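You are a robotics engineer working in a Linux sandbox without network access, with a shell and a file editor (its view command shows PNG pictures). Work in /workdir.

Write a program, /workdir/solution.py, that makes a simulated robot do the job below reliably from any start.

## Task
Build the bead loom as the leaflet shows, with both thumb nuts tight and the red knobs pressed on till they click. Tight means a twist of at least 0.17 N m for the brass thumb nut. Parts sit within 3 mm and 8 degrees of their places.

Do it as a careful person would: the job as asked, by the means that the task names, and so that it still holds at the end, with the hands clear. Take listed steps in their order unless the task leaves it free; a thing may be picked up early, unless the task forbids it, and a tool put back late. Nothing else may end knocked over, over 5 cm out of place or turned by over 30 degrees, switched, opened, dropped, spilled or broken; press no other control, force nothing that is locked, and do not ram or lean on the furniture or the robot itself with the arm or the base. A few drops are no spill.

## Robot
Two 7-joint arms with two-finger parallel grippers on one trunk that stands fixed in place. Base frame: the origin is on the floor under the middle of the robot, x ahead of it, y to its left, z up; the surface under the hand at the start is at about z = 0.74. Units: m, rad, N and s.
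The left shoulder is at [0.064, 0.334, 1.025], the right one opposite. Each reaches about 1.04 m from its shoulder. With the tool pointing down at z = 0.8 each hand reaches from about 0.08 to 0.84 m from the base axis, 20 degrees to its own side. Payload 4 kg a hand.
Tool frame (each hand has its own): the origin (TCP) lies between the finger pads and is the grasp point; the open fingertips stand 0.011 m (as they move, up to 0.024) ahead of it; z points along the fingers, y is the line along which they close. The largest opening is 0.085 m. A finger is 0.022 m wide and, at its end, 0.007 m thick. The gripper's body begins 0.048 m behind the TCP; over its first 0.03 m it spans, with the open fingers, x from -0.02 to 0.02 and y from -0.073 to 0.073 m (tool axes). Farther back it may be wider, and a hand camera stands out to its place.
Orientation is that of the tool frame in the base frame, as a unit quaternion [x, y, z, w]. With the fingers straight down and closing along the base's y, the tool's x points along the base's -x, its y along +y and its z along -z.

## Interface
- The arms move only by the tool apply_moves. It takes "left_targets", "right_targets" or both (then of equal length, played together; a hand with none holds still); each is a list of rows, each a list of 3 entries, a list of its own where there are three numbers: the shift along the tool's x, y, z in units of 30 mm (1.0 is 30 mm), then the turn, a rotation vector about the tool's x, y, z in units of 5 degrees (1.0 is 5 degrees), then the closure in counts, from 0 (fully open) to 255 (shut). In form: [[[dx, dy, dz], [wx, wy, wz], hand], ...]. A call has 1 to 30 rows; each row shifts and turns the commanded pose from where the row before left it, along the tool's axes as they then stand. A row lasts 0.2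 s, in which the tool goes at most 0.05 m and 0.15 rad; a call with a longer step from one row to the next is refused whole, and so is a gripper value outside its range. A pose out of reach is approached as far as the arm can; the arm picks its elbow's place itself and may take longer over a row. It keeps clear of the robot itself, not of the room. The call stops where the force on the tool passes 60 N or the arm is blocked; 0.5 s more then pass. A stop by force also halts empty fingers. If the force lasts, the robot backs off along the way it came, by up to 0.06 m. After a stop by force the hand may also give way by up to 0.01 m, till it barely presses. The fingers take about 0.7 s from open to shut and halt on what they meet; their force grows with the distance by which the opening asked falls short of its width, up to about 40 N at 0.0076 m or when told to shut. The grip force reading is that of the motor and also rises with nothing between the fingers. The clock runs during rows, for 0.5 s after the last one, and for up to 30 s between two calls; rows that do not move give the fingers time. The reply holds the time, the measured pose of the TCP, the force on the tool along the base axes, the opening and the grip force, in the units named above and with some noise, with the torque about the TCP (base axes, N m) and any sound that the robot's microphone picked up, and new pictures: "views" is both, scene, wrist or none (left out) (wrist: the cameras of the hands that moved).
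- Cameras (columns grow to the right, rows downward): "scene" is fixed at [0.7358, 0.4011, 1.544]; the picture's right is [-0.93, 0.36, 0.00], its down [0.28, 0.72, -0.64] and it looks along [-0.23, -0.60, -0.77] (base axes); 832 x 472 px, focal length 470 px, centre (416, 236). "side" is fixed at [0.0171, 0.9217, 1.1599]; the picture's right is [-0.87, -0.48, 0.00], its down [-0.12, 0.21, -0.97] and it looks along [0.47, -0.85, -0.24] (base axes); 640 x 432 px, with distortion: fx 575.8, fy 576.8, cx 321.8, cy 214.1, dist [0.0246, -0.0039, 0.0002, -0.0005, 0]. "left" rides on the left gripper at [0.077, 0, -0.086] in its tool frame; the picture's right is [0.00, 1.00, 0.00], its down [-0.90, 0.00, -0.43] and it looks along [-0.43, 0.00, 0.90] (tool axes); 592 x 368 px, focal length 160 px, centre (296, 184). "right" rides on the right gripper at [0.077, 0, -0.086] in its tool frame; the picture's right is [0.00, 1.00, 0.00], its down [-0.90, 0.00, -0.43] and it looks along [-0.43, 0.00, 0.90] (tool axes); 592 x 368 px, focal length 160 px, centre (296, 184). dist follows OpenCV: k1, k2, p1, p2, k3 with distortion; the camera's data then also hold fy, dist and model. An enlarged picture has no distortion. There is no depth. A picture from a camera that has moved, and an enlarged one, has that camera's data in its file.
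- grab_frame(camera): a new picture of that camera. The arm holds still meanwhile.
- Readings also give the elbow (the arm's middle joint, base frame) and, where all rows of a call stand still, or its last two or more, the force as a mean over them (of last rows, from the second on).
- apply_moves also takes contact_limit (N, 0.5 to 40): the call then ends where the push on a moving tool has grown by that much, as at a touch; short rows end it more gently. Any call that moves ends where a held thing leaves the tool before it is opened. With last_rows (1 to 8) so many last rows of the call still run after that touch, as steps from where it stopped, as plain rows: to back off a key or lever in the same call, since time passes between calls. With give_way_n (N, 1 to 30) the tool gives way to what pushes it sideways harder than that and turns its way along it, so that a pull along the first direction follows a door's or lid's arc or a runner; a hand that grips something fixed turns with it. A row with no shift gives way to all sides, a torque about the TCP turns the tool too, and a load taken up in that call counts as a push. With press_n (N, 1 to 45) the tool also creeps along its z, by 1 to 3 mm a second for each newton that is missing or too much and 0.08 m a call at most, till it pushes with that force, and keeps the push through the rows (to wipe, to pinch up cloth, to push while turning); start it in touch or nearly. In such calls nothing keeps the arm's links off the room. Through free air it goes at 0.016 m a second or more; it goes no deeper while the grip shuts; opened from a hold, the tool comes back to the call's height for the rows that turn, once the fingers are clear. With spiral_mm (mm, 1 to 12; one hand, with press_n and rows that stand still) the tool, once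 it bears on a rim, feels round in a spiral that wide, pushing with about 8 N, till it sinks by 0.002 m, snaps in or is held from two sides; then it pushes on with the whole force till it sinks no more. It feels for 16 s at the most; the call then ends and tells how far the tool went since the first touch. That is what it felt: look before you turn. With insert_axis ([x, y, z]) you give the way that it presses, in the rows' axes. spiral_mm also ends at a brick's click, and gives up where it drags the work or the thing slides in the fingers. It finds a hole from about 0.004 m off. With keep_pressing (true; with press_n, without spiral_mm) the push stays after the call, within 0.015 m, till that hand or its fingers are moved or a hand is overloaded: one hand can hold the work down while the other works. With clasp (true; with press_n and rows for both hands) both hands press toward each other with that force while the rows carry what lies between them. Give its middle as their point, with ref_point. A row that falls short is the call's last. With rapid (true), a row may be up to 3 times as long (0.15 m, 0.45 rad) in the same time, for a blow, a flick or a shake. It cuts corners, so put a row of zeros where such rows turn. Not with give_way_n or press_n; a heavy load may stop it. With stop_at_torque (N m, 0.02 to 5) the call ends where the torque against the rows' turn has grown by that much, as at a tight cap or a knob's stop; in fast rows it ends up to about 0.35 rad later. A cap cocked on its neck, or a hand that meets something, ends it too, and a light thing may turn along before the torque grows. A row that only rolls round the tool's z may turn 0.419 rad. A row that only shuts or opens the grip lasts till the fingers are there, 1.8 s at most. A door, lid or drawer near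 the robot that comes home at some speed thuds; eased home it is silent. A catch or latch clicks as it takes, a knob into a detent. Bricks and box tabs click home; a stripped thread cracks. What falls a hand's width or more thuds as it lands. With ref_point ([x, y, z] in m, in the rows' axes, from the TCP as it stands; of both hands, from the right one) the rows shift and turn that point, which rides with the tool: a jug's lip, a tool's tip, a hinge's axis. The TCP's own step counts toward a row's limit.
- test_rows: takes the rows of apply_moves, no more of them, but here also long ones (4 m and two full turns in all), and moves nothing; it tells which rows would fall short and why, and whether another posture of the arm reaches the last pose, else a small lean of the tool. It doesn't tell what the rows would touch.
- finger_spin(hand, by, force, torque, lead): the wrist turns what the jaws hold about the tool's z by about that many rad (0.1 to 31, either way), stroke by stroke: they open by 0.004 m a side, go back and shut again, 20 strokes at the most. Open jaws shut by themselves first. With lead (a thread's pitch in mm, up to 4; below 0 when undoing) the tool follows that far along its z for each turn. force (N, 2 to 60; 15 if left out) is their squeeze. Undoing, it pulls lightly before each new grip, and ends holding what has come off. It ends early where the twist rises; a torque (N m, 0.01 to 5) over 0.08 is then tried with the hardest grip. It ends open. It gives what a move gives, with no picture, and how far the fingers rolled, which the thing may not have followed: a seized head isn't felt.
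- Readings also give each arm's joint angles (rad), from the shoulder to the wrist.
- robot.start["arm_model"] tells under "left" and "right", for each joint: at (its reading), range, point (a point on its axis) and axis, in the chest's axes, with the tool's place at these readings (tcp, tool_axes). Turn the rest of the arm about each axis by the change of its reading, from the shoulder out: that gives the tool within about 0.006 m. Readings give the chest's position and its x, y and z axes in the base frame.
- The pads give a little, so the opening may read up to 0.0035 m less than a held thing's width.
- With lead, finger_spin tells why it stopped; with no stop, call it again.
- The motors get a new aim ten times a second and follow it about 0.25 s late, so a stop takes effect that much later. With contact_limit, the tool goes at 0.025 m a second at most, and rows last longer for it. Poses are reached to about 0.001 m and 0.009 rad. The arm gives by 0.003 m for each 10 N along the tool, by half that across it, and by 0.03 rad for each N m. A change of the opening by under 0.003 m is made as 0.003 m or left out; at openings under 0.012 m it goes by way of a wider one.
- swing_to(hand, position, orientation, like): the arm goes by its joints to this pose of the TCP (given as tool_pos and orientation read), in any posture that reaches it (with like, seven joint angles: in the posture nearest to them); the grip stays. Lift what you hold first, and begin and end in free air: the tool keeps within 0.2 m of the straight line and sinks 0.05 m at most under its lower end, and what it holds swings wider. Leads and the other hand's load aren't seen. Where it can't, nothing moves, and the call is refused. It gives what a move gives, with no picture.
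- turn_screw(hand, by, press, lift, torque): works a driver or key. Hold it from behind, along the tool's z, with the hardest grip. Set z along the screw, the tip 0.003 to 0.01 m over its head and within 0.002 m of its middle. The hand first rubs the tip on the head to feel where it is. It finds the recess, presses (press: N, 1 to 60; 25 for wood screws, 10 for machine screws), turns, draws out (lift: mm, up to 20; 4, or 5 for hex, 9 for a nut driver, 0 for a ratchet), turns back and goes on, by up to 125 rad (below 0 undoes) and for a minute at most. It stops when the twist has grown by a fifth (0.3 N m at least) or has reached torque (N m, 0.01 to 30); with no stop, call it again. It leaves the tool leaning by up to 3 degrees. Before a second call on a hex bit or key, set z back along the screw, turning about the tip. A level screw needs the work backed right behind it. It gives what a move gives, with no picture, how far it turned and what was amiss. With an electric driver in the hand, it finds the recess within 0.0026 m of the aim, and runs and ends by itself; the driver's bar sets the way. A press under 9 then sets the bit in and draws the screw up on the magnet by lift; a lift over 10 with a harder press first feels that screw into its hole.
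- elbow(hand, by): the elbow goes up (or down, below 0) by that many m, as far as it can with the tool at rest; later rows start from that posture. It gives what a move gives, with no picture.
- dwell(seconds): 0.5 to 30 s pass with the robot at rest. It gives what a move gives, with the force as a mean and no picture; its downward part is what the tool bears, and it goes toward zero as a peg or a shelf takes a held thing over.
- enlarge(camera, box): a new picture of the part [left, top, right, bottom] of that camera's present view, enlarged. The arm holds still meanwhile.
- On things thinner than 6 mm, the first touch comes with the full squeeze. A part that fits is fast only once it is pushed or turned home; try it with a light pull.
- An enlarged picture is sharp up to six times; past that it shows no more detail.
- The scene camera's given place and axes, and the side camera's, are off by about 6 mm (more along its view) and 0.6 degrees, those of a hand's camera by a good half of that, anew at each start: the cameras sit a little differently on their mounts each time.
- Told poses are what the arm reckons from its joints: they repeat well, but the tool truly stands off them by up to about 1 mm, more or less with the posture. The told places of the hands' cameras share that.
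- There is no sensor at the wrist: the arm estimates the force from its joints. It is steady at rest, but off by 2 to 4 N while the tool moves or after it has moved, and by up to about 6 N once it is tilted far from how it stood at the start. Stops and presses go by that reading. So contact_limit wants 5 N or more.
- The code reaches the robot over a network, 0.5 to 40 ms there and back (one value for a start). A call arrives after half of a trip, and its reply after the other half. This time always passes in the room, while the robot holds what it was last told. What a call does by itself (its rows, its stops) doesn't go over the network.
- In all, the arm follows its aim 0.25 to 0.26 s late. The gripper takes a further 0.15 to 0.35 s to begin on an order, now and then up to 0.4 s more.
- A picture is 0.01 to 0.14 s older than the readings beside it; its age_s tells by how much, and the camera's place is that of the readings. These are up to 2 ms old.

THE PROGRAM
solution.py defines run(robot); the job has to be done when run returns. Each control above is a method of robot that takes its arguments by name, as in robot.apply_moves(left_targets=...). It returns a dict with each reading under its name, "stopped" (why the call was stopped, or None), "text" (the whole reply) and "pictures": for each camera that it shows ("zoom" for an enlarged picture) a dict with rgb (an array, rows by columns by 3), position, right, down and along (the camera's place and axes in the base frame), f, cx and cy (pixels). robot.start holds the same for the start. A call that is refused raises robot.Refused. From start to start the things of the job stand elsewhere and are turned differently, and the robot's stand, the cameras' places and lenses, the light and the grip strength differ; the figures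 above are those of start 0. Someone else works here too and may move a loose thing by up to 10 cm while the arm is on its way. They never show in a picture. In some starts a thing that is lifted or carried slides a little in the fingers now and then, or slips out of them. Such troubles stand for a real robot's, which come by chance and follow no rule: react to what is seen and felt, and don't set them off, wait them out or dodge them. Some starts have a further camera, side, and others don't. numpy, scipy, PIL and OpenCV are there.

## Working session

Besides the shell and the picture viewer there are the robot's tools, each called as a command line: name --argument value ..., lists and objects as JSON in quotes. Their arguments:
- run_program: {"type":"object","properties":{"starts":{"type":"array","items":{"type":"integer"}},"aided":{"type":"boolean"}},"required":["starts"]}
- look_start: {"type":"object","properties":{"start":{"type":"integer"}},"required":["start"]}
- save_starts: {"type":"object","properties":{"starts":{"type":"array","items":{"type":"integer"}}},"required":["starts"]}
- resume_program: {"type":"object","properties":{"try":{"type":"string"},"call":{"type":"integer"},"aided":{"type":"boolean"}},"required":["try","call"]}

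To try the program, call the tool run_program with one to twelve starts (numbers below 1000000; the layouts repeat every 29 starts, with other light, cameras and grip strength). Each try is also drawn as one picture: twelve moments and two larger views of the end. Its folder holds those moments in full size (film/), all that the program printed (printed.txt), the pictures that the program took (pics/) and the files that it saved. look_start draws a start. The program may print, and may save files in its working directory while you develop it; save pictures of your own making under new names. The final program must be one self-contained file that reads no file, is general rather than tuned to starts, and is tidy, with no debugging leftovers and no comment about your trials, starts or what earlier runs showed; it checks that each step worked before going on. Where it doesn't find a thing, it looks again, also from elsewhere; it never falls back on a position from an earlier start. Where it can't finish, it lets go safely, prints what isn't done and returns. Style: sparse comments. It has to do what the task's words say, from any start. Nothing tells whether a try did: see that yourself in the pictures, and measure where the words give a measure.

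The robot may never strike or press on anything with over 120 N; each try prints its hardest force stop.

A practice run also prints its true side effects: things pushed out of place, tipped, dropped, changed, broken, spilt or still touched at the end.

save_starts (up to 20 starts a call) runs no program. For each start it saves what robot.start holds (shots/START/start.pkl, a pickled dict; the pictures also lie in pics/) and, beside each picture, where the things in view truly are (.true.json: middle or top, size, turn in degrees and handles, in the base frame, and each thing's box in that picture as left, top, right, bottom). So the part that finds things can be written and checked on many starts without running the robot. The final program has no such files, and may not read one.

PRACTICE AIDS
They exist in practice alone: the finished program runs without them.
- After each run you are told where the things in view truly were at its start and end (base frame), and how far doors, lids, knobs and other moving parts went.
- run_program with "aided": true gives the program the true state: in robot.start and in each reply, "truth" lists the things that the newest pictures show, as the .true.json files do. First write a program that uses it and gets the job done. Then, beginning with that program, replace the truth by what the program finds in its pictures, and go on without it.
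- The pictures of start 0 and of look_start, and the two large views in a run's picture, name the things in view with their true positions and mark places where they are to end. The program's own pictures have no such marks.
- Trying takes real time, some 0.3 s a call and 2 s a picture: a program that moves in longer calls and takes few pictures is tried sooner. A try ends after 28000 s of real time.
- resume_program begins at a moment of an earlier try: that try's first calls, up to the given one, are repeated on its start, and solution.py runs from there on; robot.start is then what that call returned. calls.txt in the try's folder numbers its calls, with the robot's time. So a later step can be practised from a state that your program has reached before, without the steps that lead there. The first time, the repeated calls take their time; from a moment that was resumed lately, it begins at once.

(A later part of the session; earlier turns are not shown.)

```bash
cd /workdir && wc -l src/*.py dev/*.py && cat mk.sh && cat src/a_head.py src/b_shot.py src/e_arm.py src/f_parts.py
```

```text
   97 src/a_head.py
   59 src/b_shot.py
  163 src/c_survey.py
  192 src/d_fit.py
  193 src/e_arm.py
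  117 src/f_parts.py
  236 src/g_bench.py
  151 src/h_hands.py
  284 src/i_build.py
  108 dev/harness.py
   47 dev/lib0.py
   10 dev/t.py
 1657 total
#!/bin/bash
cd /workdir
cat src/[a-y]_*.py > solution.py
if [ "$1" != final ]; then cat dev/harness.py $1 >> solution.py; fi
python3 -m py_compile solution.py
"""Builds the bead loom: spacers, combs, rollers, plain side, nuts, discs, knobs."""
import collections
import itertools

import cv2
import numpy as np
from scipy import ndimage
from scipy.spatial import cKDTree
from scipy.spatial.transform import Rotation

MM = 0.001
TABLE = 0.74
UP = np.array([0.0, 0.0, 1.0])


class Trouble(Exception):
    """A step did not work out."""


# ---------------------------------------------------------------- geometry

def frame(p=(0, 0, 0), R=None):
    T = np.eye(4)
    T[:3, 3] = p
    if R is not None:
        T[:3, :3] = R
    return T


def turn(vector):
    return Rotation.from_rotvec(vector).as_matrix()


def turn_of(R):
    return Rotation.from_matrix(R).as_rotvec()


def flat(x, y, z, yaw=0.0):
    return frame((x, y, z), turn(UP * yaw))


def yaw_of(T):
    return np.arctan2(T[1, 0], T[0, 0])


def tilt_of(T):
    return np.arccos(np.clip(T[2, 2], -1, 1))


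def carry(T, P):
    return np.asarray(P) @ T[:3, :3].T + T[:3, 3]


def shifted(T, by):
    return frame(T[:3, 3] + by, T[:3, :3])


def nudged(T, step):
    return T @ frame(step[:3], turn(step[3:]))


def wrap(angle):
    return (angle + np.pi) % (2 * np.pi) - np.pi


def unit(v):
    return v / (np.linalg.norm(v, axis=-1, keepdims=True) + 1e-12)


inv = np.linalg.inv
norm = np.linalg.norm


def fingertip(width):
    """How far the fingertips stand ahead of the TCP at this opening."""
    return np.sqrt(0.057 ** 2 - (width / 2 - 0.0058) ** 2) - 0.033


def hand_blocks(width):
    """The hand as tapered blocks in the tool frame, eight corners each."""
    tip, h = fingertip(width), width / 2

    def block(x, near, far):
        return np.array([(a, b, z) for y0, y1, z in (near, far) for a in x for b in (y0, y1)])

    finger = [block((-0.011, 0.011), (h, h + 0.008, tip), (h, h + 0.015, tip - 0.012)),
              block((-0.011, 0.011), (h, h + 0.015, tip - 0.012), (h, h + 0.015, tip - 0.038)),
              block((-0.014, 0.014), (h + 0.006, h + 0.016, tip - 0.032), (h, h + 0.031, tip - 0.043)),
              block((-0.019, 0.019), (h, h + 0.031, tip - 0.041), (0.005, 0.064 + 0.1 * width, -0.09))]
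    return finger + [b * (1, -1, 1) for b in finger] + [
        block((-0.017, 0.017), (-0.02, 0.02, -0.046), (-0.045, 0.045, -0.075)),
        block((-0.04, 0.04), (-0.04, 0.04, -0.092), (-0.048, 0.048, -0.26)),
        block((-0.062, -0.033), (-0.017, 0.017, -0.078), (-0.017, 0.017, -0.12)),
        block((0.06, 0.097), (-0.016, 0.016, -0.079), (-0.016, 0.016, -0.115)),
        block((0.03, 0.078), (-0.047, 0.047, -0.133), (-0.047, 0.047, -0.16))]


# ---------------------------------------------------------------- pictures

class Shot:
    """A hand camera's picture. The arm's mount correction applies to it at all times."""

    def __init__(self, picture, arm):
        self.rgb = np.asarray(picture["rgb"], np.float32)
        self.f = picture["f"]
        self.centre = np.array([picture["cx"], picture["cy"]]) - 0.5
        axes = np.array([picture[k] for k in ("right", "down", "along")]).T
        self.told = frame(picture["position"], Rotation.from_matrix(axes).as_matrix())
        self.arm, self.tool, self.width = arm, arm.pose, arm.width
        self.size = np.array(self.rgb.shape[1::-1])
        self.smooth = cv2.GaussianBlur(self.rgb, (0, 0), 0.8)
        self.clear = self.past_fingers(1.0 * MM if arm.calibrated else 6 * MM)

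    @property
    def pose(self):
        return self.told @ self.arm.mount

    @property
    def eye(self):
        return self.pose[:3, 3]

    def pixels(self, P):
        return P[..., :2] / np.maximum(P[..., 2:], 0.01) * self.f + self.centre

    def project(self, P):
        return self.pixels(carry(inv(self.pose), P))

    def on_level(self, uv, z):
        uv = (np.asarray(uv, float) - self.centre) / self.f
        ray = np.concatenate([uv, np.ones_like(uv[..., :1])], -1) @ self.pose[:3, :3].T
        return self.eye + ray * ((z - self.eye[2]) / ray[..., 2])[..., None]

    def level_map(self, z):
        """Homography from (x, y) on the level z to pixels."""
        K = np.array([[self.f, 0, self.centre[0]], [0, self.f, self.centre[1]], [0, 0, 1]])
        return K @ inv(self.pose)[:3] @ np.array([[1, 0, 0], [0, 1, 0], [0, 0, z], [0, 0, 1]])

    def past_fingers(self, margin):
        clear = np.ones(self.rgb.shape[:2], np.uint8)
        for block in hand_blocks(self.width)[:9]:
            block = block + margin * np.sign(block - block.mean(0))
            corners = self.project(carry(self.tool, block))
            cv2.fillConvexPoly(clear, cv2.convexHull(corners.astype(np.int32)), 0)
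        return clear

    def shows(self, uv, border=3):
        inside = ((uv > border) & (uv < self.size - 1 - border)).all(-1)
        at = np.clip(np.rint(uv), 0, self.size - 1).astype(int)
        return inside & (self.clear[at[..., 1], at[..., 0]] > 0)

    def colours(self, uv):
        at = [uv[..., 1], uv[..., 0]]
        return np.stack([ndimage.map_coordinates(self.smooth[..., k], at, order=1, mode="nearest")
                         for k in range(3)], -1)


# ---------------------------------------------------------------- arms

OPEN = 0.0852


class Slipped(Trouble):
    """What the hand held has left it."""


def attitude(heading, lean=0.0, roll=0.0):
    """Fingers down with the camera toward heading; lean swings the fingers to the camera's side."""
    return turn(UP * heading) @ turn((roll, -lean, 0)) @ np.diag([1.0, -1, -1])


def tilt_and_heading(R):
    tilt = unit(np.cross(-UP, R[:3, 2])) * np.arccos(np.clip(-R[2, 2], -1, 1))
    return tilt, yaw_of(turn(-tilt) @ R[:3, :3])


class Arm:
    def __init__(self, robot, side):
        self.robot, self.side = robot, side
        model = robot.start["arm_model"][side]
        joints = np.array(model["point"]) + robot.start["chest position"]
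        self.shoulder = np.append(joints[0, :2], joints[1, 2])
        self.reach = norm(joints[3] - joints[1]) + norm(joints[5] - joints[3]) - 0.016
        self.hand_length = norm(np.subtract(model["tcp"], model["point"][5]))
        self.roll_sign = np.sign(model["axis"][6][2])
        self.mount, self.calibrated = np.eye(4), False
        self.closure, self.load, self.clicks = 0, None, 0
        self.read(robot.start)
        self.aim = self.pose
        first = Shot(robot.start["pictures"][side], self)
        self.lens = first.f, first.centre, first.size
        self.camera = inv(self.pose) @ first.told
        self.white = np.full(3, 190.0)
        self.white = table_colour(first)

    def read(self, reply):
        def own(name):
            return reply[f"{self.side}_{name}"]

        self.pose = frame(own("tool_pos"), Rotation.from_quat(own("orientation")).as_matrix())
        self.force, self.torque = np.array(own("wrist_force")), np.array(own("ft_torque"))
        self.width, self.joints = own("grip_width"), own("joint angles")
        self.stopped, self.text = reply["stopped"], reply["text"]

    @property
    def at(self):
        return self.pose[:3, 3]

    def bearing(self, p):
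        return np.arctan2(p[1] - self.shoulder[1], p[0] - self.shoulder[0])

    def stretch(self, T):
        return norm(T[:3, 3] - self.hand_length * T[:3, 2] - self.shoulder)

    def twist(self, T):
        return abs(wrap(tilt_and_heading(T)[1] - self.bearing(T[:3, 3])))

    def reaches(self, T):
        return 0.25 < self.stretch(T) < self.reach and self.twist(T) < 2.4

    def eased(self, T):
        """The pose, tipped as far as it takes to bring it into reach."""
        axis = unit(np.cross(T[:3, 3] - self.shoulder, UP))
        for angle in np.arange(0, 1, 0.01):
            tipped = frame(T[:3, 3], turn(axis * angle) @ T[:3, :3])
            if self.stretch(tipped) < self.reach + 0.003:
                break
        return tipped

    def line(self, start, goal, step=0.04):
        """Poses along a straight way; the wrist turns the way round that its joint allows."""
        (tilt0, head0), (tilt1, head1) = tilt_and_heading(start), tilt_and_heading(goal)
        p0, p1 = start[:3, 3], goal[:3, 3]
        near = self.bearing(p0) + (self.roll_sign * self.joints[6] if self.twist(start) > 2.0 else 0)
        head0, head1 = near + wrap(head0 - near), self.bearing(p1) + wrap(head1 - self.bearing(p1))
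        count = int(max(norm(p1 - p0) / step, np.hypot(head1 - head0, norm(tilt1 - tilt0)) / 0.135)) + 1
        return [self.eased(frame(p0 + t * (p1 - p0),
                                 turn(tilt0 + t * (tilt1 - tilt0)) @ attitude(head0 + t * (head1 - head0))))
                for t in np.arange(1, count + 1) / count]

    def send(self, rows, **options):
        self.read(self.robot.apply_moves(**{f"{self.side}_targets": rows}, **options))
        self.clicks += any(line.startswith("heard") and ("snap" in line or "click" in line)
                           for line in self.text.splitlines())
        if "the measured one" in self.text:
            self.aim = self.pose
        elif self.stopped or "press_n" in options:
            self.recall(0)
        if self.load and self.width < self.load.width - 0.005:
            raise Slipped(f"the {self.load.name} slipped out of the fingers")

    def recall(self, slack=1.1 * MM):
        """Corrects the record of the commanded pose where it has drifted from the measured one."""
        off = inv(self.aim) @ self.pose
        self.aim = frame((self.pose if norm(off[:3, 3]) > slack else self.aim)[:3, 3],
                         (self.pose if norm(turn_of(off[:3, :3])) > 0.013 else self.aim)[:3, :3])

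    def row(self, step):
        return [(step[:3] / 0.03).tolist(), (np.degrees(step[3:]) / 5).tolist(), self.closure]

    def follow(self, way, rest=0, **options):
        """Sends the poses as rows. False if something stopped the hand."""
        rows, aims, aim = [], [], self.aim
        for goal in way:
            gap = inv(aim) @ goal
            for left in range(int(max(norm(gap[:3, 3]) / 0.047, norm(turn_of(gap[:3, :3])) / 0.145)) + 1, 0, -1):
                gap = inv(aim) @ goal
                step = np.concatenate([(gap[:3, 3] / left).round(4), (turn_of(gap[:3, :3]) / left).round(3)])
                rows.append(self.row(step))
                aim = nudged(aim, step)
                aims.append(aim)
        rows += [self.row(np.zeros(6))] * rest
        aims += [aim] * rest
        for i in range(0, len(rows), 30):
            self.aim = aims[i:i + 30][-1]
            self.send(rows[i:i + 30], **options)
            if self.stopped:
                return False
        return True

    def go(self, goal, step=0.04, rest=0, **options):
        return self.follow(self.line(self.aim, goal, step), rest, **options)

    def lift(self, by, step=0.02, rest=0, **options):
        return self.go(shifted(self.aim, UP * by), step, rest, **options)

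    def spin(self, angle, pace, rest=0, **options):
        """Rolls the tool about its z, clockwise when it points down."""
        count = int(abs(angle) / pace) + 1
        step = np.array([0, 0, 0, 0, 0, round(angle / count, 3)])
        self.aim = nudged(self.aim, count * step)
        self.send([self.row(step)] * count + [self.row(0 * step)] * rest, **options)

    def press(self, newtons, most, until=lambda: False):
        """Pushes straight down with that force, if it meets something within most."""
        idle, start = self.force[2], self.at[2]
        for _ in range(25):
            missing = newtons - (self.force[2] - idle)
            if missing < 1 or until():
                return True
            if start - self.at[2] > most or not self.lift(-np.clip(missing / 3000, MM, 0.004), 1.2 * MM, rest=1):
                break
        return False

    def raise_elbow(self):
        if abs(self.joints[2]) > 1:
            self.read(self.robot.elbow(hand=self.side, by=0.4))
            self.recall()

    def unload(self):
        self.follow([frame(self.at, self.aim[:3, :3])], 1)

    def jaws(self, width):
        self.closure = int(np.clip(round(255 * (1 - width / OPEN)), 0, 255))
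        self.follow([], 2)

    def settle(self, goal, points, within=0.3 * MM):
        """Brings points that ride with the tool to where goal puts them. The aim moves in coarse steps,
        so a few aims are tried and the best is kept."""
        tried, aim = [], goal
        self.recall()
        for attempt in range(9):
            self.go(aim, 0.02, rest=1)
            miss = carry(goal, points) - carry(self.pose, points)
            worst = norm(miss[:, :2], axis=1).max()
            if worst < within * (1 + 0.1 * attempt):
                return
            tried.append((worst, self.aim))
            dither = 0.1 * MM * attempt * np.array([np.cos(2.4 * attempt), np.sin(2.4 * attempt), 0])
            swing = turn_of(goal[:3, :3] @ self.pose[:3, :3].T)
            aim = frame(aim[:3, 3] + 0.8 * miss.mean(0) * (1, 1, 0) + dither,
                        turn(0.6 * swing * (np.abs(swing) > 0.006)) @ aim[:3, :3])
        self.go(min(tried, key=lambda t: t[0])[1], rest=1)

    def glance(self):
        return Shot(self.robot.grab_frame(camera=self.side)["pictures"][self.side], self)

    def look(self, points, margin=0.012):
        """An enlarged picture round the points."""
        f, centre, size = self.lens
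        P = carry(inv(self.pose @ self.camera @ self.mount), np.reshape(points, (-1, 3)))
        scale = f / np.maximum(P[:, 2:], 0.03)
        low, high = (centre + ((P[:, :2] - margin) * scale).min(0), centre + ((P[:, :2] + margin) * scale).max(0))
        low, high = np.clip(low, 0, size), np.clip(high, 0, size)
        half = size / 2 * np.clip(((high - low) / size).max(), 1 / 6, 0.9)
        middle = np.clip((low + high) / 2, half, size - half)
        box = np.concatenate([middle - half, middle + half]).round(1).tolist()
        return Shot(self.robot.enlarge(camera=self.side, box=box)["pictures"]["zoom"], self)


# ---------------------------------------------------------------- the kit

BOLT, COMB, ROLLER = (38, -12), (74, 14), (109, -5)
ENDS = (-1, 1)
SLAB = [(260, 56, 0, 12, "wood")]
PIN_HOLES = [(end * x, y, 4.25, 12, "wood") for end in ENDS for x, y in (COMB, ROLLER)]
BOLT_HOLES = [(end * BOLT[0], BOLT[1], 3.4, 12, "wood") for end in ENDS]
BOLTS = Body([(end * BOLT[0], BOLT[1], 2.9, 12, 120.7, "steel") for end in ENDS])
BODIES = {
    "bolted": Body(slabs=SLAB, holes=PIN_HOLES),
    "plain": Body(slabs=SLAB, holes=PIN_HOLES + BOLT_HOLES),
    "rack": Body(slabs=[(170, 46, 0, 20, "wood")]),
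    "spacer": Body([(0, 0, 9, 0.7, 79.3, "wood")], holes=[(0, 0, 3.65, 79.3, "wood")]),
    "comb": Body([(0, 0, 4, 1.7, 11, "wood"), (0, 0, 6.3, 11.5, 89.5, "wood"), (0, 0, 7, 15, 86, "steel"),
                  (0, 0, 4, 90, 99.3, "wood")]),
    "roller": Body([(0, 0, 4, 1.7, 11, "wood"), (0, 0, 12, 12, 89, "wood"), (0, 0, 4, 90, 123.5, "wood")]),
    "nut": Body([(0, 0, 12.3, 0.7, 10.3, "brass")]),
    "disc": Body([(0, 0, 15.7, 0.5, 8.5, "black")]),
    "knob": Body([(0, 0, 12.7, 1, 17.3, "red")]),
}
NAMES = {"bolted": "bolted side", "plain": "plain side", "nut": "thumb nut", "disc": "ratchet disc"}
# Width between the fingers, height, and how far above its foot the fingertips take it.
SIZES = {kind: np.array(size) * MM for kind, size in {
    "bolted": (56, 12, 1.5), "rack": (46, 20, 2), "plain": (56, 12, 1.5), "spacer": (18, 80, 55),
    "comb": (14, 101, 65), "roller": (24, 125, 65), "nut": (25, 11, 2), "disc": (32, 9, 1.5),
    "knob": (26, 20, 4)}.items()}
# Where on the bolted side a part belongs; its foot's height where it first meets its place and when home;
# and how far above home it may come to rest before it is screwed or pressed on.
SEATS = {"spacer": (BOLT, 122, 12, 2), "comb": (COMB, 12, 1, 2), "roller": (ROLLER, 12, 1, 2),
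         "plain": ((0, 0), 126, 92, 2), "nut": (BOLT, 122, 104, 10), "disc": (ROLLER, 126, 104, 2),
         "knob": (ROLLER, 126, 115, 5)}
# What a part has to meet, about the middle of its place.
MOUTHS = {"spacer": Body([(0, 0, 2.9, 100, 120.7, "steel")]), "comb": Body(holes=[(0, 0, 4.25, 12, "wood")]),
          "plain": Body([(end * ROLLER[0], ROLLER[1], r, z0, z1, "wood") for end in ENDS
                         for r, z0, z1 in ((12, 13, 90), (4, 91, 124.5))]),
          "disc": Body([(0, 0, 4, 104, 124.5, "wood")], holes=[(0, 0, 2.4, 126, "wood")]),
          "knob": Body([(0, 0, 4, 113, 124.5, "wood")], holes=[(0, 0, 2.4, 126, "wood")])}
MOUTHS.update(roller=MOUTHS["comb"], nut=Body([(0, 0, 2.9, 104, 120.7, "steel")]))
RACK_PLACES = {"spacer": (0.058, 0, 0.02), "comb": (0, 0, 0.009), "roller": (-0.058, 0, 0.009)}
COLOURS = {"nut": "brass", "disc": "black", "knob": "red"}
STEPS = [(kind, end) for kind in SEATS for end in (ENDS if kind != "plain" else (0,))]


def seat(kind, end):
    (x, y), _, home, _ = SEATS[kind]
    return frame(np.array([end * x, y, home]) * MM)


class Thing:
    def __init__(self, kind, pose, rack=None):
        self.kind, self.pose, self.rack = kind, pose, rack
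        self.name, self.body = NAMES.get(kind, kind), BODIES[kind]
        self.width, self.height, self.grip = SIZES[kind]
        self.seat = self.in_hand = None

    @property
    def middle(self):
        return carry(self.pose, UP * self.height / 2)

    def corners(self, pose=None):
        length = max([self.width] + [slab[0] for slab in self.body.slabs])
        top = self.body.slabs[0][3] if self.body.slabs else self.height
        box = itertools.product((-length / 2, length / 2), (-self.width / 2, self.width / 2), (0, top))
        return carry(self.pose if pose is None else pose, list(box))

    def footprint(self):
        """Each cell's distance from the thing, seen from above."""
        if self.body.slabs:
            return box_distance(GRID_XY, self.pose[:3, 3], yaw_of(self.pose), *self.body.slabs[0][:2])
        axis = self.pose[:3, 2] * self.height
        return box_distance(GRID_XY, self.pose[:3, 3] + axis / 2, np.arctan2(axis[1], axis[0]),
                            norm(axis[:2]), 0) - self.width / 2

    def stamp(self, heights):
        def raise_to(mask, z):
            heights[mask] = np.maximum(heights[mask], z - TABLE)

        if self.body.slabs:
            raise_to(self.footprint() < CELL / 2, self.corners()[:, 2].max())
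        extra = {"bolted": BOLTS.cylinders, "rack": [(0.058, 0, 0.003, 0.02, 0.036, "")]}.get(self.kind, [])
        for x, y, r, z0, z1, _ in self.body.cylinders + extra:
            slant = np.sin(tilt_of(self.pose))
            for z in np.linspace(z0, z1, 2 + int(slant * (z1 - z0) / r)):
                p = carry(self.pose, (x, y, z))
                raise_to(norm(GRID_XY - p[:2], axis=-1) < r + CELL / 2, p[2] + r * slant + MM)


def hand_points(width):
    """Points that fill the hand's blocks, in the tool frame."""
    points = []
    for block in hand_blocks(width):
        corners = block.reshape(2, 2, 2, 3)
        pitch = 0.005 if block[0, 2] > -0.05 else 0.012
        mixes = [np.linspace((1, 0), (0, 1), 2 + int(norm(np.diff(corners, axis=k), axis=-1).max() / pitch))
                 for k in range(3)]
        points.append(np.einsum("ai,bj,ck,ijkd->abcd", *mixes, corners).reshape(-1, 3))
    return np.concatenate(points)


class Relief:
    """Tells how much room the hand has beside what stands on the table."""
    GAPS = (0.0025, 0.005, 0.01, 0.015, 0.025)

    def __init__(self, heights):
        self.grown = [cv2.dilate(heights, cv2.getStructuringElement(
            cv2.MORPH_ELLIPSE, (2 * round(gap / CELL) + 1,) * 2)) for gap in self.GAPS]

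    def room(self, P):
        at, room = cell(P), 0.0
        for gap, heights in zip(self.GAPS, self.grown):
            below = heights[at]
            if ((below > 0) & (P[:, 2] - TABLE < below + gap / 2)).any():
                break
            room = gap
        return room
```

```bash
cd /workdir && cat src/g_bench.py
```

```text
# ---------------------------------------------------------------- what is where

HEADINGS = np.radians(np.arange(0, 360, 10))
OVER_ALL = TABLE + 0.155


class Lost(Trouble):
    """A thing is not where it was last seen."""

    def __init__(self, thing):
        super().__init__(f"the {thing.name} is not where it was")
        self.thing = thing


class Bench:
    def __init__(self, robot):
        self.robot = robot
        self.left, self.right = Arm(robot, "left"), Arm(robot, "right")
        self.things, self.loom, self.busy = [], None, self.left
        self.scenery, self.bare = np.zeros(GRID, np.float32), np.zeros(GRID, bool)

    def loose(self, kind):
        return [t for t in self.things if t.kind == kind and t.seat is None]

    def top_side(self):
        return next((t for t in self.things if t.kind == "plain" and t.seat is not None), self.loom)

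    def note(self, thing, pose):
        """Records a new pose of the thing, and of all that it carries."""
        if thing.seat is not None:
            thing, pose = self.loom, pose @ inv(thing.seat)
        if thing is self.loom:
            pose = flat(*pose[:2, 3], thing.pose[2, 3], yaw_of(pose))
        move = pose @ inv(thing.pose)
        for other in self.things:
            if thing in (other, other.rack) or (thing is self.loom and other.seat is not None):
                other.pose = move @ other.pose

    def heights(self, but=None):
        heights = self.scenery.copy()
        for thing in self.things:
            if thing.in_hand is None and thing is not but:
                thing.stamp(heights)
        return heights

    def screens(self, *but):
        """What may stand between the right camera and a thing."""
        near = [(t.body, t.pose if t.in_hand is None else self.right.pose @ t.in_hand)
                for t in self.things if t not in but]
        return near + [(BOLTS, self.loom.pose)]

    def travel(self, arm, goal):
        """Moves to a pose over the work, high enough to pass over everything."""
        if self.busy is not arm:
            self.park(self.busy)
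            self.busy = arm
        arm.raise_elbow()
        points = hand_points(arm.width)
        if arm.load:
            corners = arm.load.corners(arm.load.in_hand)
            points = np.concatenate([points] + [np.linspace(corners[i], corners[i + 4], 20) for i in range(4)])
        relief, start = Relief(self.heights()), arm.aim
        for height in min(start[2, 3], goal[2, 3]) + np.arange(0, 0.4, 0.02):
            a, b = (shifted(T, UP * max(0, height - T[2, 3])) for T in (start, goal))
            if height > TABLE + 0.3 or all(relief.room(carry(T, points)) >= 0.015 for T in arm.line(a, b, 0.02)):
                break
        if not arm.follow(arm.line(start, a) + arm.line(a, b) + arm.line(b, goal), rest=2):
            raise Trouble(f"the arm was stopped on its way: {arm.stopped}")
        arm.recall()

    def park(self, arm):
        p = np.array([0.33, 1.55 * arm.shoulder[1], TABLE + 0.34])
        arm.lift(max(0, TABLE + 0.3 - arm.at[2]), 0.04)
        arm.go(frame(p, attitude(arm.bearing(p))))

    def scan(self, shift=0.0):
        """Wide pictures of the whole table."""
        arm, shots = self.right, []
        for i, y in enumerate(np.linspace(-0.72, 0.09, 14) + shift):
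            side = y - arm.shoulder[1]
            x = (0.47, 0.57)[i % 2] - 0.25 * max(0, abs(side) - 0.25) + shift
            view = frame((x, y, TABLE + (0.36 if arm.load else 0.29)), attitude(np.pi / 2 + 0.6 * min(0, side)))
            if not shots:
                self.travel(arm, shifted(arm.aim, UP * max(0, view[2, 3] - arm.at[2])))
            arm.go(view, rest=1)
            shots.append(arm.glance())
        return Survey(shots)

    def look_around(self, spot):
        """Enlarged pictures of one stretch of the table, from four sides."""
        arm, shots = self.right, []
        spot = np.append(spot[:2], TABLE)
        heading, away = arm.bearing(spot), norm((spot - arm.shoulder)[:2])
        over = frame(spot + UP * 0.29, attitude(heading)) @ frame((min(-0.05, arm.reach - 0.04 - away), 0, 0))
        for x, y in ((-0.05, -0.07), (0.04, -0.05), (0.04, 0.05), (-0.05, 0.07)):
            self.travel(arm, over @ frame((x, y, 0)))
            shots.append(arm.look(spot, 0.17))
        return Survey(shots, arm.white)

    def read_side(self, pose):
        """Looks at a loom side closely and tells which one it is and how it lies."""
        arm = self.right
        views = [frame((*pose[:2, 3], TABLE + 0.24), attitude(yaw_of(pose) + end * np.pi / 2)) @ frame((-0.04, 0, 0))
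                 for end in ENDS]
        self.travel(arm, min(views, key=arm.twist))
        shots = [arm.look(Thing("plain", pose).corners(), 0.02)]
        blank = Body(slabs=SLAB)
        pose = search(blank, pose, shots, sweep(span(12, 1.5), span(12, 1.5), span(12, 6), yaw=span(45, 15)))
        pose, share, _ = fit(blank, pose, shots, (5, 5, 8, 1, 1, 30))

        def darkness(at, holes):
            spots = carry(at, np.array([(x, y, z) for x, y, _, z, _ in holes]) * MM)
            return ramp(shots[0].colours(shots[0].project(spots))[:, 0] / arm.white[0], 0.7, 0.5)

        pose = max((pose, pose @ flat(0, 0, 0, np.pi)), key=lambda at: darkness(at, PIN_HOLES).sum())
        if share < 0.5 or darkness(pose, PIN_HOLES).sum() < 1.5:
            return None
        drilled = fit(Body(holes=BOLT_HOLES), pose, shots, (0.5,) * 6, reaches=(3, 2))[1] > 0.75
        plain = drilled and darkness(pose, BOLT_HOLES).min() > 0.3
        return Thing("plain" if plain else "bolted", flat(*pose[:2, 3], TABLE, yaw_of(pose)))

    def calibrate(self, side):
        arm, traces = self.right, []
        middle, screens = side.pose[:3, 3], [(BOLTS, side.pose)]
        for swing, lean, x, y, z in ((1.6, 0, 0.04, 0.04, 0.21), (0.8, 0.35, -0.06, 0, 0.2), (0, 0, 0, -0.06, 0.19),
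                                     (-0.8, -0.2, -0.02, 0.03, 0.22), (-1.6, 0, -0.05, 0, 0.19)):
            heading = arm.bearing(middle) + swing
            back = (0.03 + 0.2 * lean) * attitude(heading)[:, 0]
            self.travel(arm, frame(middle + (x, y, z) - back, attitude(heading, lean)))
            shots = [arm.look(carry(side.pose, [(end * x, y, 0.012) for x in (0.04, 0.13) for y in (-0.028, 0.028)]))
                     for end in ENDS]
            pose = search(side.body, side.pose, shots,
                          sweep(span(15, 1.5), span(15, 1.5), span(15, 3), yaw=span(20, 20)), screens)
            pose = search(side.body, pose, shots,
                          sweep(span(1.5, 0.5), span(1.5, 0.5), span(3, 1), yaw=span(14, 7)), screens)
            pose, share, found = fit(side.body, pose, shots, (2, 2, 2, 2, 2, 10), screens, reaches=(8, 4, 2))
            if share < 0.5:
                raise Lost(side)
            for trace in found:
                trace.own = pose
            traces += found
        side.pose, error = fit_mount(arm, side.pose, traces)
        if error > 2:
            arm.mount = np.eye(4)
            raise Trouble("the views of the bolted side disagree")
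        arm.calibrated = True

    def take_stock(self, shift):
        arm, survey = self.right, self.scan(shift)
        arm.white = np.median(survey.whites, 0)
        self.things, self.scenery, sides = [], survey.heights(), {}
        for _, pose in survey.bars("pine", 0.26, 0.056, 0.012)[:4]:
            side = self.read_side(pose) if len(sides) < 2 else None
            if side:
                sides.setdefault(side.kind, side)
        self.things += sides.values()
        if "bolted" in sides:
            self.loom = sides["bolted"]
            self.calibrate(self.loom)
        for pose in self.racks(survey)[:2]:
            rack = Thing("rack", pose)
            self.things += [rack] + [Thing(kind, pose @ frame(p), rack) for kind, p in RACK_PLACES.items()]
        for kind, colour in COLOURS.items():
            found = [(score, *survey.refine(BODIES[kind], pose))
                     for score, pose in survey.rounds(colour, SIZES[kind][0] / 2, SIZES[kind][1])]
            self.things += [Thing(kind, pose) for _, pose, _ in sorted(found, key=lambda f: -f[0] * f[2])[:2]]
        for kind in BODIES:
            if len(self.loose(kind)) < (1 if kind in ("bolted", "plain") else 2):
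                raise Trouble(f"a {NAMES.get(kind, kind)} was not found")
        self.set_scenery(survey.heights())
        among = np.zeros(GRID, np.uint8)
        corners = np.concatenate([t.corners() for t in self.things])
        cv2.fillConvexPoly(among, cv2.convexHull(np.stack(cell(corners)[::-1], 1).astype(np.int32)), 1)
        self.bare = among > 0

    def set_scenery(self, heights):
        """Keeps the heights of all that is not part of the kit. Leaflets go on rising behind their mapped part."""
        heights = ndimage.grey_closing(heights, 9)
        for thing in self.things:
            heights[thing.footprint() < 0.025] = 0
        self.scenery = np.where(heights < 0.025, ndimage.grey_opening(heights, 4), heights)
        tall = cv2.dilate((self.scenery > 0.17).astype(np.uint8), np.ones((30, 1), np.uint8), anchor=(0, 29))
        self.scenery[tall > 0] = 0.27

    @staticmethod
    def racks(survey):
        oak = survey.mosaic("oak", 0.07)
        return [max((pose, pose @ flat(0, 0, 0, np.pi)), key=lambda at: oak[cell(carry(at, RACK_PLACES["spacer"]))])
                for _, pose in survey.bars("oak", 0.17, 0.046, 0.02)]

    def guesses(self, survey, thing):
        """Where the survey shows something like this thing that is not another known thing."""
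        if thing.body.slabs:
            length, width, _, top, _ = thing.body.slabs[0]
            lift = 0 if thing.seat is None else thing.seat[2, 3]
            found = survey.bars("oak" if thing.kind == "rack" else "pine", length, width, lift + top)
            poses = [pose @ flat(0, 0, lift, yaw) for _, pose in found for yaw in (0, np.pi)]
        elif thing.kind in COLOURS:
            poses = [pose for _, pose in survey.rounds(COLOURS[thing.kind], thing.width / 2, thing.height)]
        else:
            poses = [rack.pose @ frame(RACK_PLACES[thing.kind]) for rack in self.loose("rack")]
        others = np.array([t.middle for t in self.things if t is not thing and t.width == thing.width])
        return [pose for pose in poses if norm(others - Thing(thing.kind, pose).middle, axis=1).min() > 0.02]

    def identify(self, survey, thing):
        fits = []
        for pose in self.guesses(survey, thing)[:6]:
            screens = self.screens(thing, *(t for t in self.things if t.rack is thing))
            fits.append(survey.refine(thing.body, pose, screens))
        pose, share = max(fits, key=lambda f: f[1], default=(None, 0))
        if share > 0.5:
            self.note(thing, pose)
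            self.scenery[thing.footprint() < 0.008] = 0
        return share > 0.5

    def find(self, thing):
        """Looks for a thing round its last place, then all over the table."""
        if self.identify(self.look_around(thing.middle), thing):
            return
        for pose in self.guesses(self.scan(), thing)[::2 if thing.body.slabs else 1][:3]:
            if self.identify(self.look_around(pose[:3, 3]), thing):
                return
        raise Trouble(f"the {thing.name} was not found")

    def inspect(self, thing, reach, least=0.45):
        """Measures a loose thing from where the right hand is."""
        shots, screens = [self.right.look(thing.corners(), reach * MM + 0.005)], self.screens(thing)
        about = flat(*thing.middle, yaw_of(thing.pose))
        yaws = span(4 * reach, 10) if thing.body.slabs else (0,)
        pose = search(thing.body, thing.pose, shots, sweep(span(reach, 0.7), span(reach, 0.7), yaw=yaws), screens, about)
        pose, share, _ = fit(thing.body, pose, shots, ON_TABLE, screens, about)
        if share < least:
            raise Lost(thing)
        self.note(thing, pose)
```

```bash
cd /workdir && cat src/h_hands.py
```

```text
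# ---------------------------------------------------------------- picking up and putting down

Grasp = collections.namedtuple("Grasp", "cost heading lean along play")


def grasp_pose(thing, heading, lean=0.0, along=0.0):
    if thing.body.slabs:
        heading += wrap(2 * (yaw_of(thing.pose) - heading)) / 2
    R, tip = attitude(heading, lean), fingertip(thing.width)
    if thing.kind in RACK_PLACES:
        return frame(carry(thing.pose, UP * (thing.grip + 0.012)) - R[:, 2] * (tip - 0.012), R)
    foot = carry(thing.pose, (along, 0, 0))
    offset = R @ (-np.clip(0.015 * lean, -0.009, 0.009), 0, tip)
    lowest = min((R @ (x, 0, tip))[2] for x in (-0.011, 0.011))
    return frame((*(foot - offset)[:2], foot[2] + thing.grip - lowest), R)


class Hands(Bench):
    def best_grasp(self, arm, thing, most_lean=None, relief=None):
        """The grasp with the most room and the least lean, or None."""
        if most_lean is None:
            most_lean = 0.5 if thing.kind in RACK_PLACES else 0.125 if thing.body.slabs else 0.375
        relief = relief or Relief(self.heights(thing))
        headings = yaw_of(thing.pose) + np.array([0, np.pi]) if thing.body.slabs else HEADINGS
        alongs = span(0.03, 0.015) if thing.body.slabs else (0,)
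        hands = {play: hand_points(thing.width + play) for play in (0.014, 0.007)[:1 + arm.calibrated]}
        options = []
        for heading, lean, along in itertools.product(headings, span(most_lean, 0.125), alongs):
            T = grasp_pose(thing, heading, lean, along)
            if arm.reaches(T) and arm.reaches(shifted(T, UP * 0.025)):
                for play, points in hands.items():
                    room = relief.room(carry(T, points))
                    if room:
                        cost = 0.02 / room + 0.02 / play + 5 * abs(lean) + 80 * abs(along) + 0.15 * arm.twist(T) ** 2
                        options.append(Grasp(cost, heading, lean, along, play))
        return min(options, default=None)

    def pick(self, arm, thing, grasp):
        def pose(above=0.0):
            return shifted(grasp_pose(thing, grasp.heading, grasp.lean, grasp.along), UP * above)

        clear = thing.height - thing.grip + 0.012
        self.travel(arm, pose(max(clear + 0.02, OVER_ALL + 0.02 - pose()[2, 3])))
        if arm.calibrated:
            arm.jaws(OPEN)
            self.inspect(thing.rack or thing, 10)
        arm.jaws(thing.width + grasp.play)
        reached = arm.go(pose(clear), 0.02, rest=2)
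        if arm.calibrated:
            self.inspect(thing, 3, 0.35)
        if not (reached and arm.follow(arm.line(pose(clear + 0.005), pose(), 0.004), contact_limit=10)):
            raise Lost(thing.rack or thing)
        arm.settle(pose(), np.zeros((1, 3)), 0.6 * MM)
        arm.jaws(0)
        if abs(arm.width - thing.width) > 0.004:
            arm.jaws(max(arm.width, thing.width) + grasp.play)
            raise Lost(thing)
        arm.load, thing.in_hand, thing.rack = thing, inv(arm.pose) @ thing.pose, None
        arm.lift(0.025, 0.005)

    def let_go(self, arm, rise=0.05):
        thing = arm.load
        thing.pose = arm.pose @ thing.in_hand
        arm.load = thing.in_hand = None
        arm.unload()
        arm.jaws(thing.width + 0.01)
        arm.lift(max(thing.height - thing.grip + 0.02, rise), 0.012)

    def free_spots(self, thing):
        """Places with bare table all round them, nearest to the thing first."""
        room = ndimage.distance_transform_edt(self.heights(thing) == 0) * CELL
        spots = GRID_XY[::8, ::8][(self.bare & (room > max(thing.width, thing.height) / 2 + 0.03))[::8, ::8]]
        return spots[np.argsort(norm(spots - thing.middle[:2], axis=1))]

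    def ferry(self, thing):
        """Carries an awkwardly placed part to where the right hand can take it straight from above."""
        options = [(self.best_grasp(arm, thing, 0.75), arm) for arm in (self.right, self.left)]
        options = [(grasp.cost + 1.5 * (arm is self.left), grasp, arm) for grasp, arm in options if grasp]
        if not options:
            raise Trouble(f"no hand can get at the {thing.name}")
        _, grasp, arm = min(options, key=lambda o: o[0])
        relief, points = Relief(self.heights(thing)), hand_points(thing.width + 0.014)
        for spot in self.free_spots(thing):
            there = Thing(thing.kind, shifted(thing.pose, (*(spot - thing.middle[:2]), 0)))
            T = grasp_pose(there, grasp.heading, grasp.lean)
            near = 0.35 < norm(spot - self.right.shoulder[:2]) < self.right.reach - 0.06
            if near and arm.reaches(T) and relief.room(carry(T, points)) >= 0.015:
                break
        else:
            raise Trouble(f"there is no free place for the {thing.name}")
        if not arm.calibrated:
            before = thing.middle
            self.find(thing)
            if norm(thing.middle - before) > 0.015:
                return
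        self.pick(arm, thing, grasp)
        self.travel(arm, shifted(T, UP * 0.025))
        arm.go(T, 0.002, contact_limit=10)
        self.let_go(arm)

    def fingertips_on(self, point, leans=(0,)):
        """The pose with the most room in which the shut right fingers touch the point from above."""
        arm, points = self.right, hand_points(0)
        heights = self.heights()
        relief, options = Relief(heights * (heights > point[2] - TABLE + 0.003)), []
        for heading, lean in itertools.product(HEADINGS, leans):
            T = frame(point, attitude(heading, lean)) @ frame((0.011 * np.sign(lean), 0, -fingertip(0)))
            room = relief.room(carry(T, points))
            if room and arm.reaches(T):
                options.append((0.02 / room + 5 * abs(lean) + 0.15 * arm.twist(T) ** 2, T))
        if not options:
            raise Trouble("the fingertips have no room")
        return min(options, key=lambda o: o[0])[1]

    def drag(self, board, suits):
        """Slides a board over the table with the fingertips, to the nearest place that suits."""
        arm, taken = self.right, self.heights(board) > 0
        for length, angle in itertools.product(np.arange(0.025, 0.16, 0.015), (0, 0.5, -0.5, 1, -1, 1.57, -1.57, 3.14)):
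            way = -length * attitude(arm.bearing(board.middle) + angle)[:, 0]
            stages = [Thing(board.kind, shifted(board.pose, t * way)) for t in (0.35, 0.7, 1)]
            if not any(taken[s.footprint() < 0.002].any() for s in stages) and all(map(suits, stages[1:])):
                break
        else:
            raise Trouble(f"there is no better place for the {board.name}")
        T = self.fingertips_on(carry(board.pose, UP * board.height), np.arange(0, 0.7, 0.1))
        self.travel(arm, shifted(T, UP * 0.14))
        self.inspect(board, 10)
        arm.jaws(0)
        arm.go(shifted(T, UP * 0.006), 0.02)
        if not arm.press(10, 0.012):
            raise Lost(board)
        arm.go(shifted(arm.aim, way), 0.004)
        arm.lift(0.04, 0.006)
        self.note(board, shifted(board.pose, way))
        self.find(board)

    def fetch(self, kind):
        """Takes a loose part of this kind into the right hand."""
        for _ in range(4):
            options = [(self.best_grasp(self.right, thing), thing) for thing in self.loose(kind)]
            grasp, thing = min(options, key=lambda o: o[0].cost if o[0] else np.inf)
            if grasp:
                return self.pick(self.right, thing, grasp)
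            if thing.body.slabs:
                relief = Relief(self.heights(thing))
                self.drag(thing, lambda there: self.best_grasp(self.right, there, 0, relief))
            else:
                self.ferry(thing)
        raise Trouble(f"the {thing.name} cannot be picked up")
```

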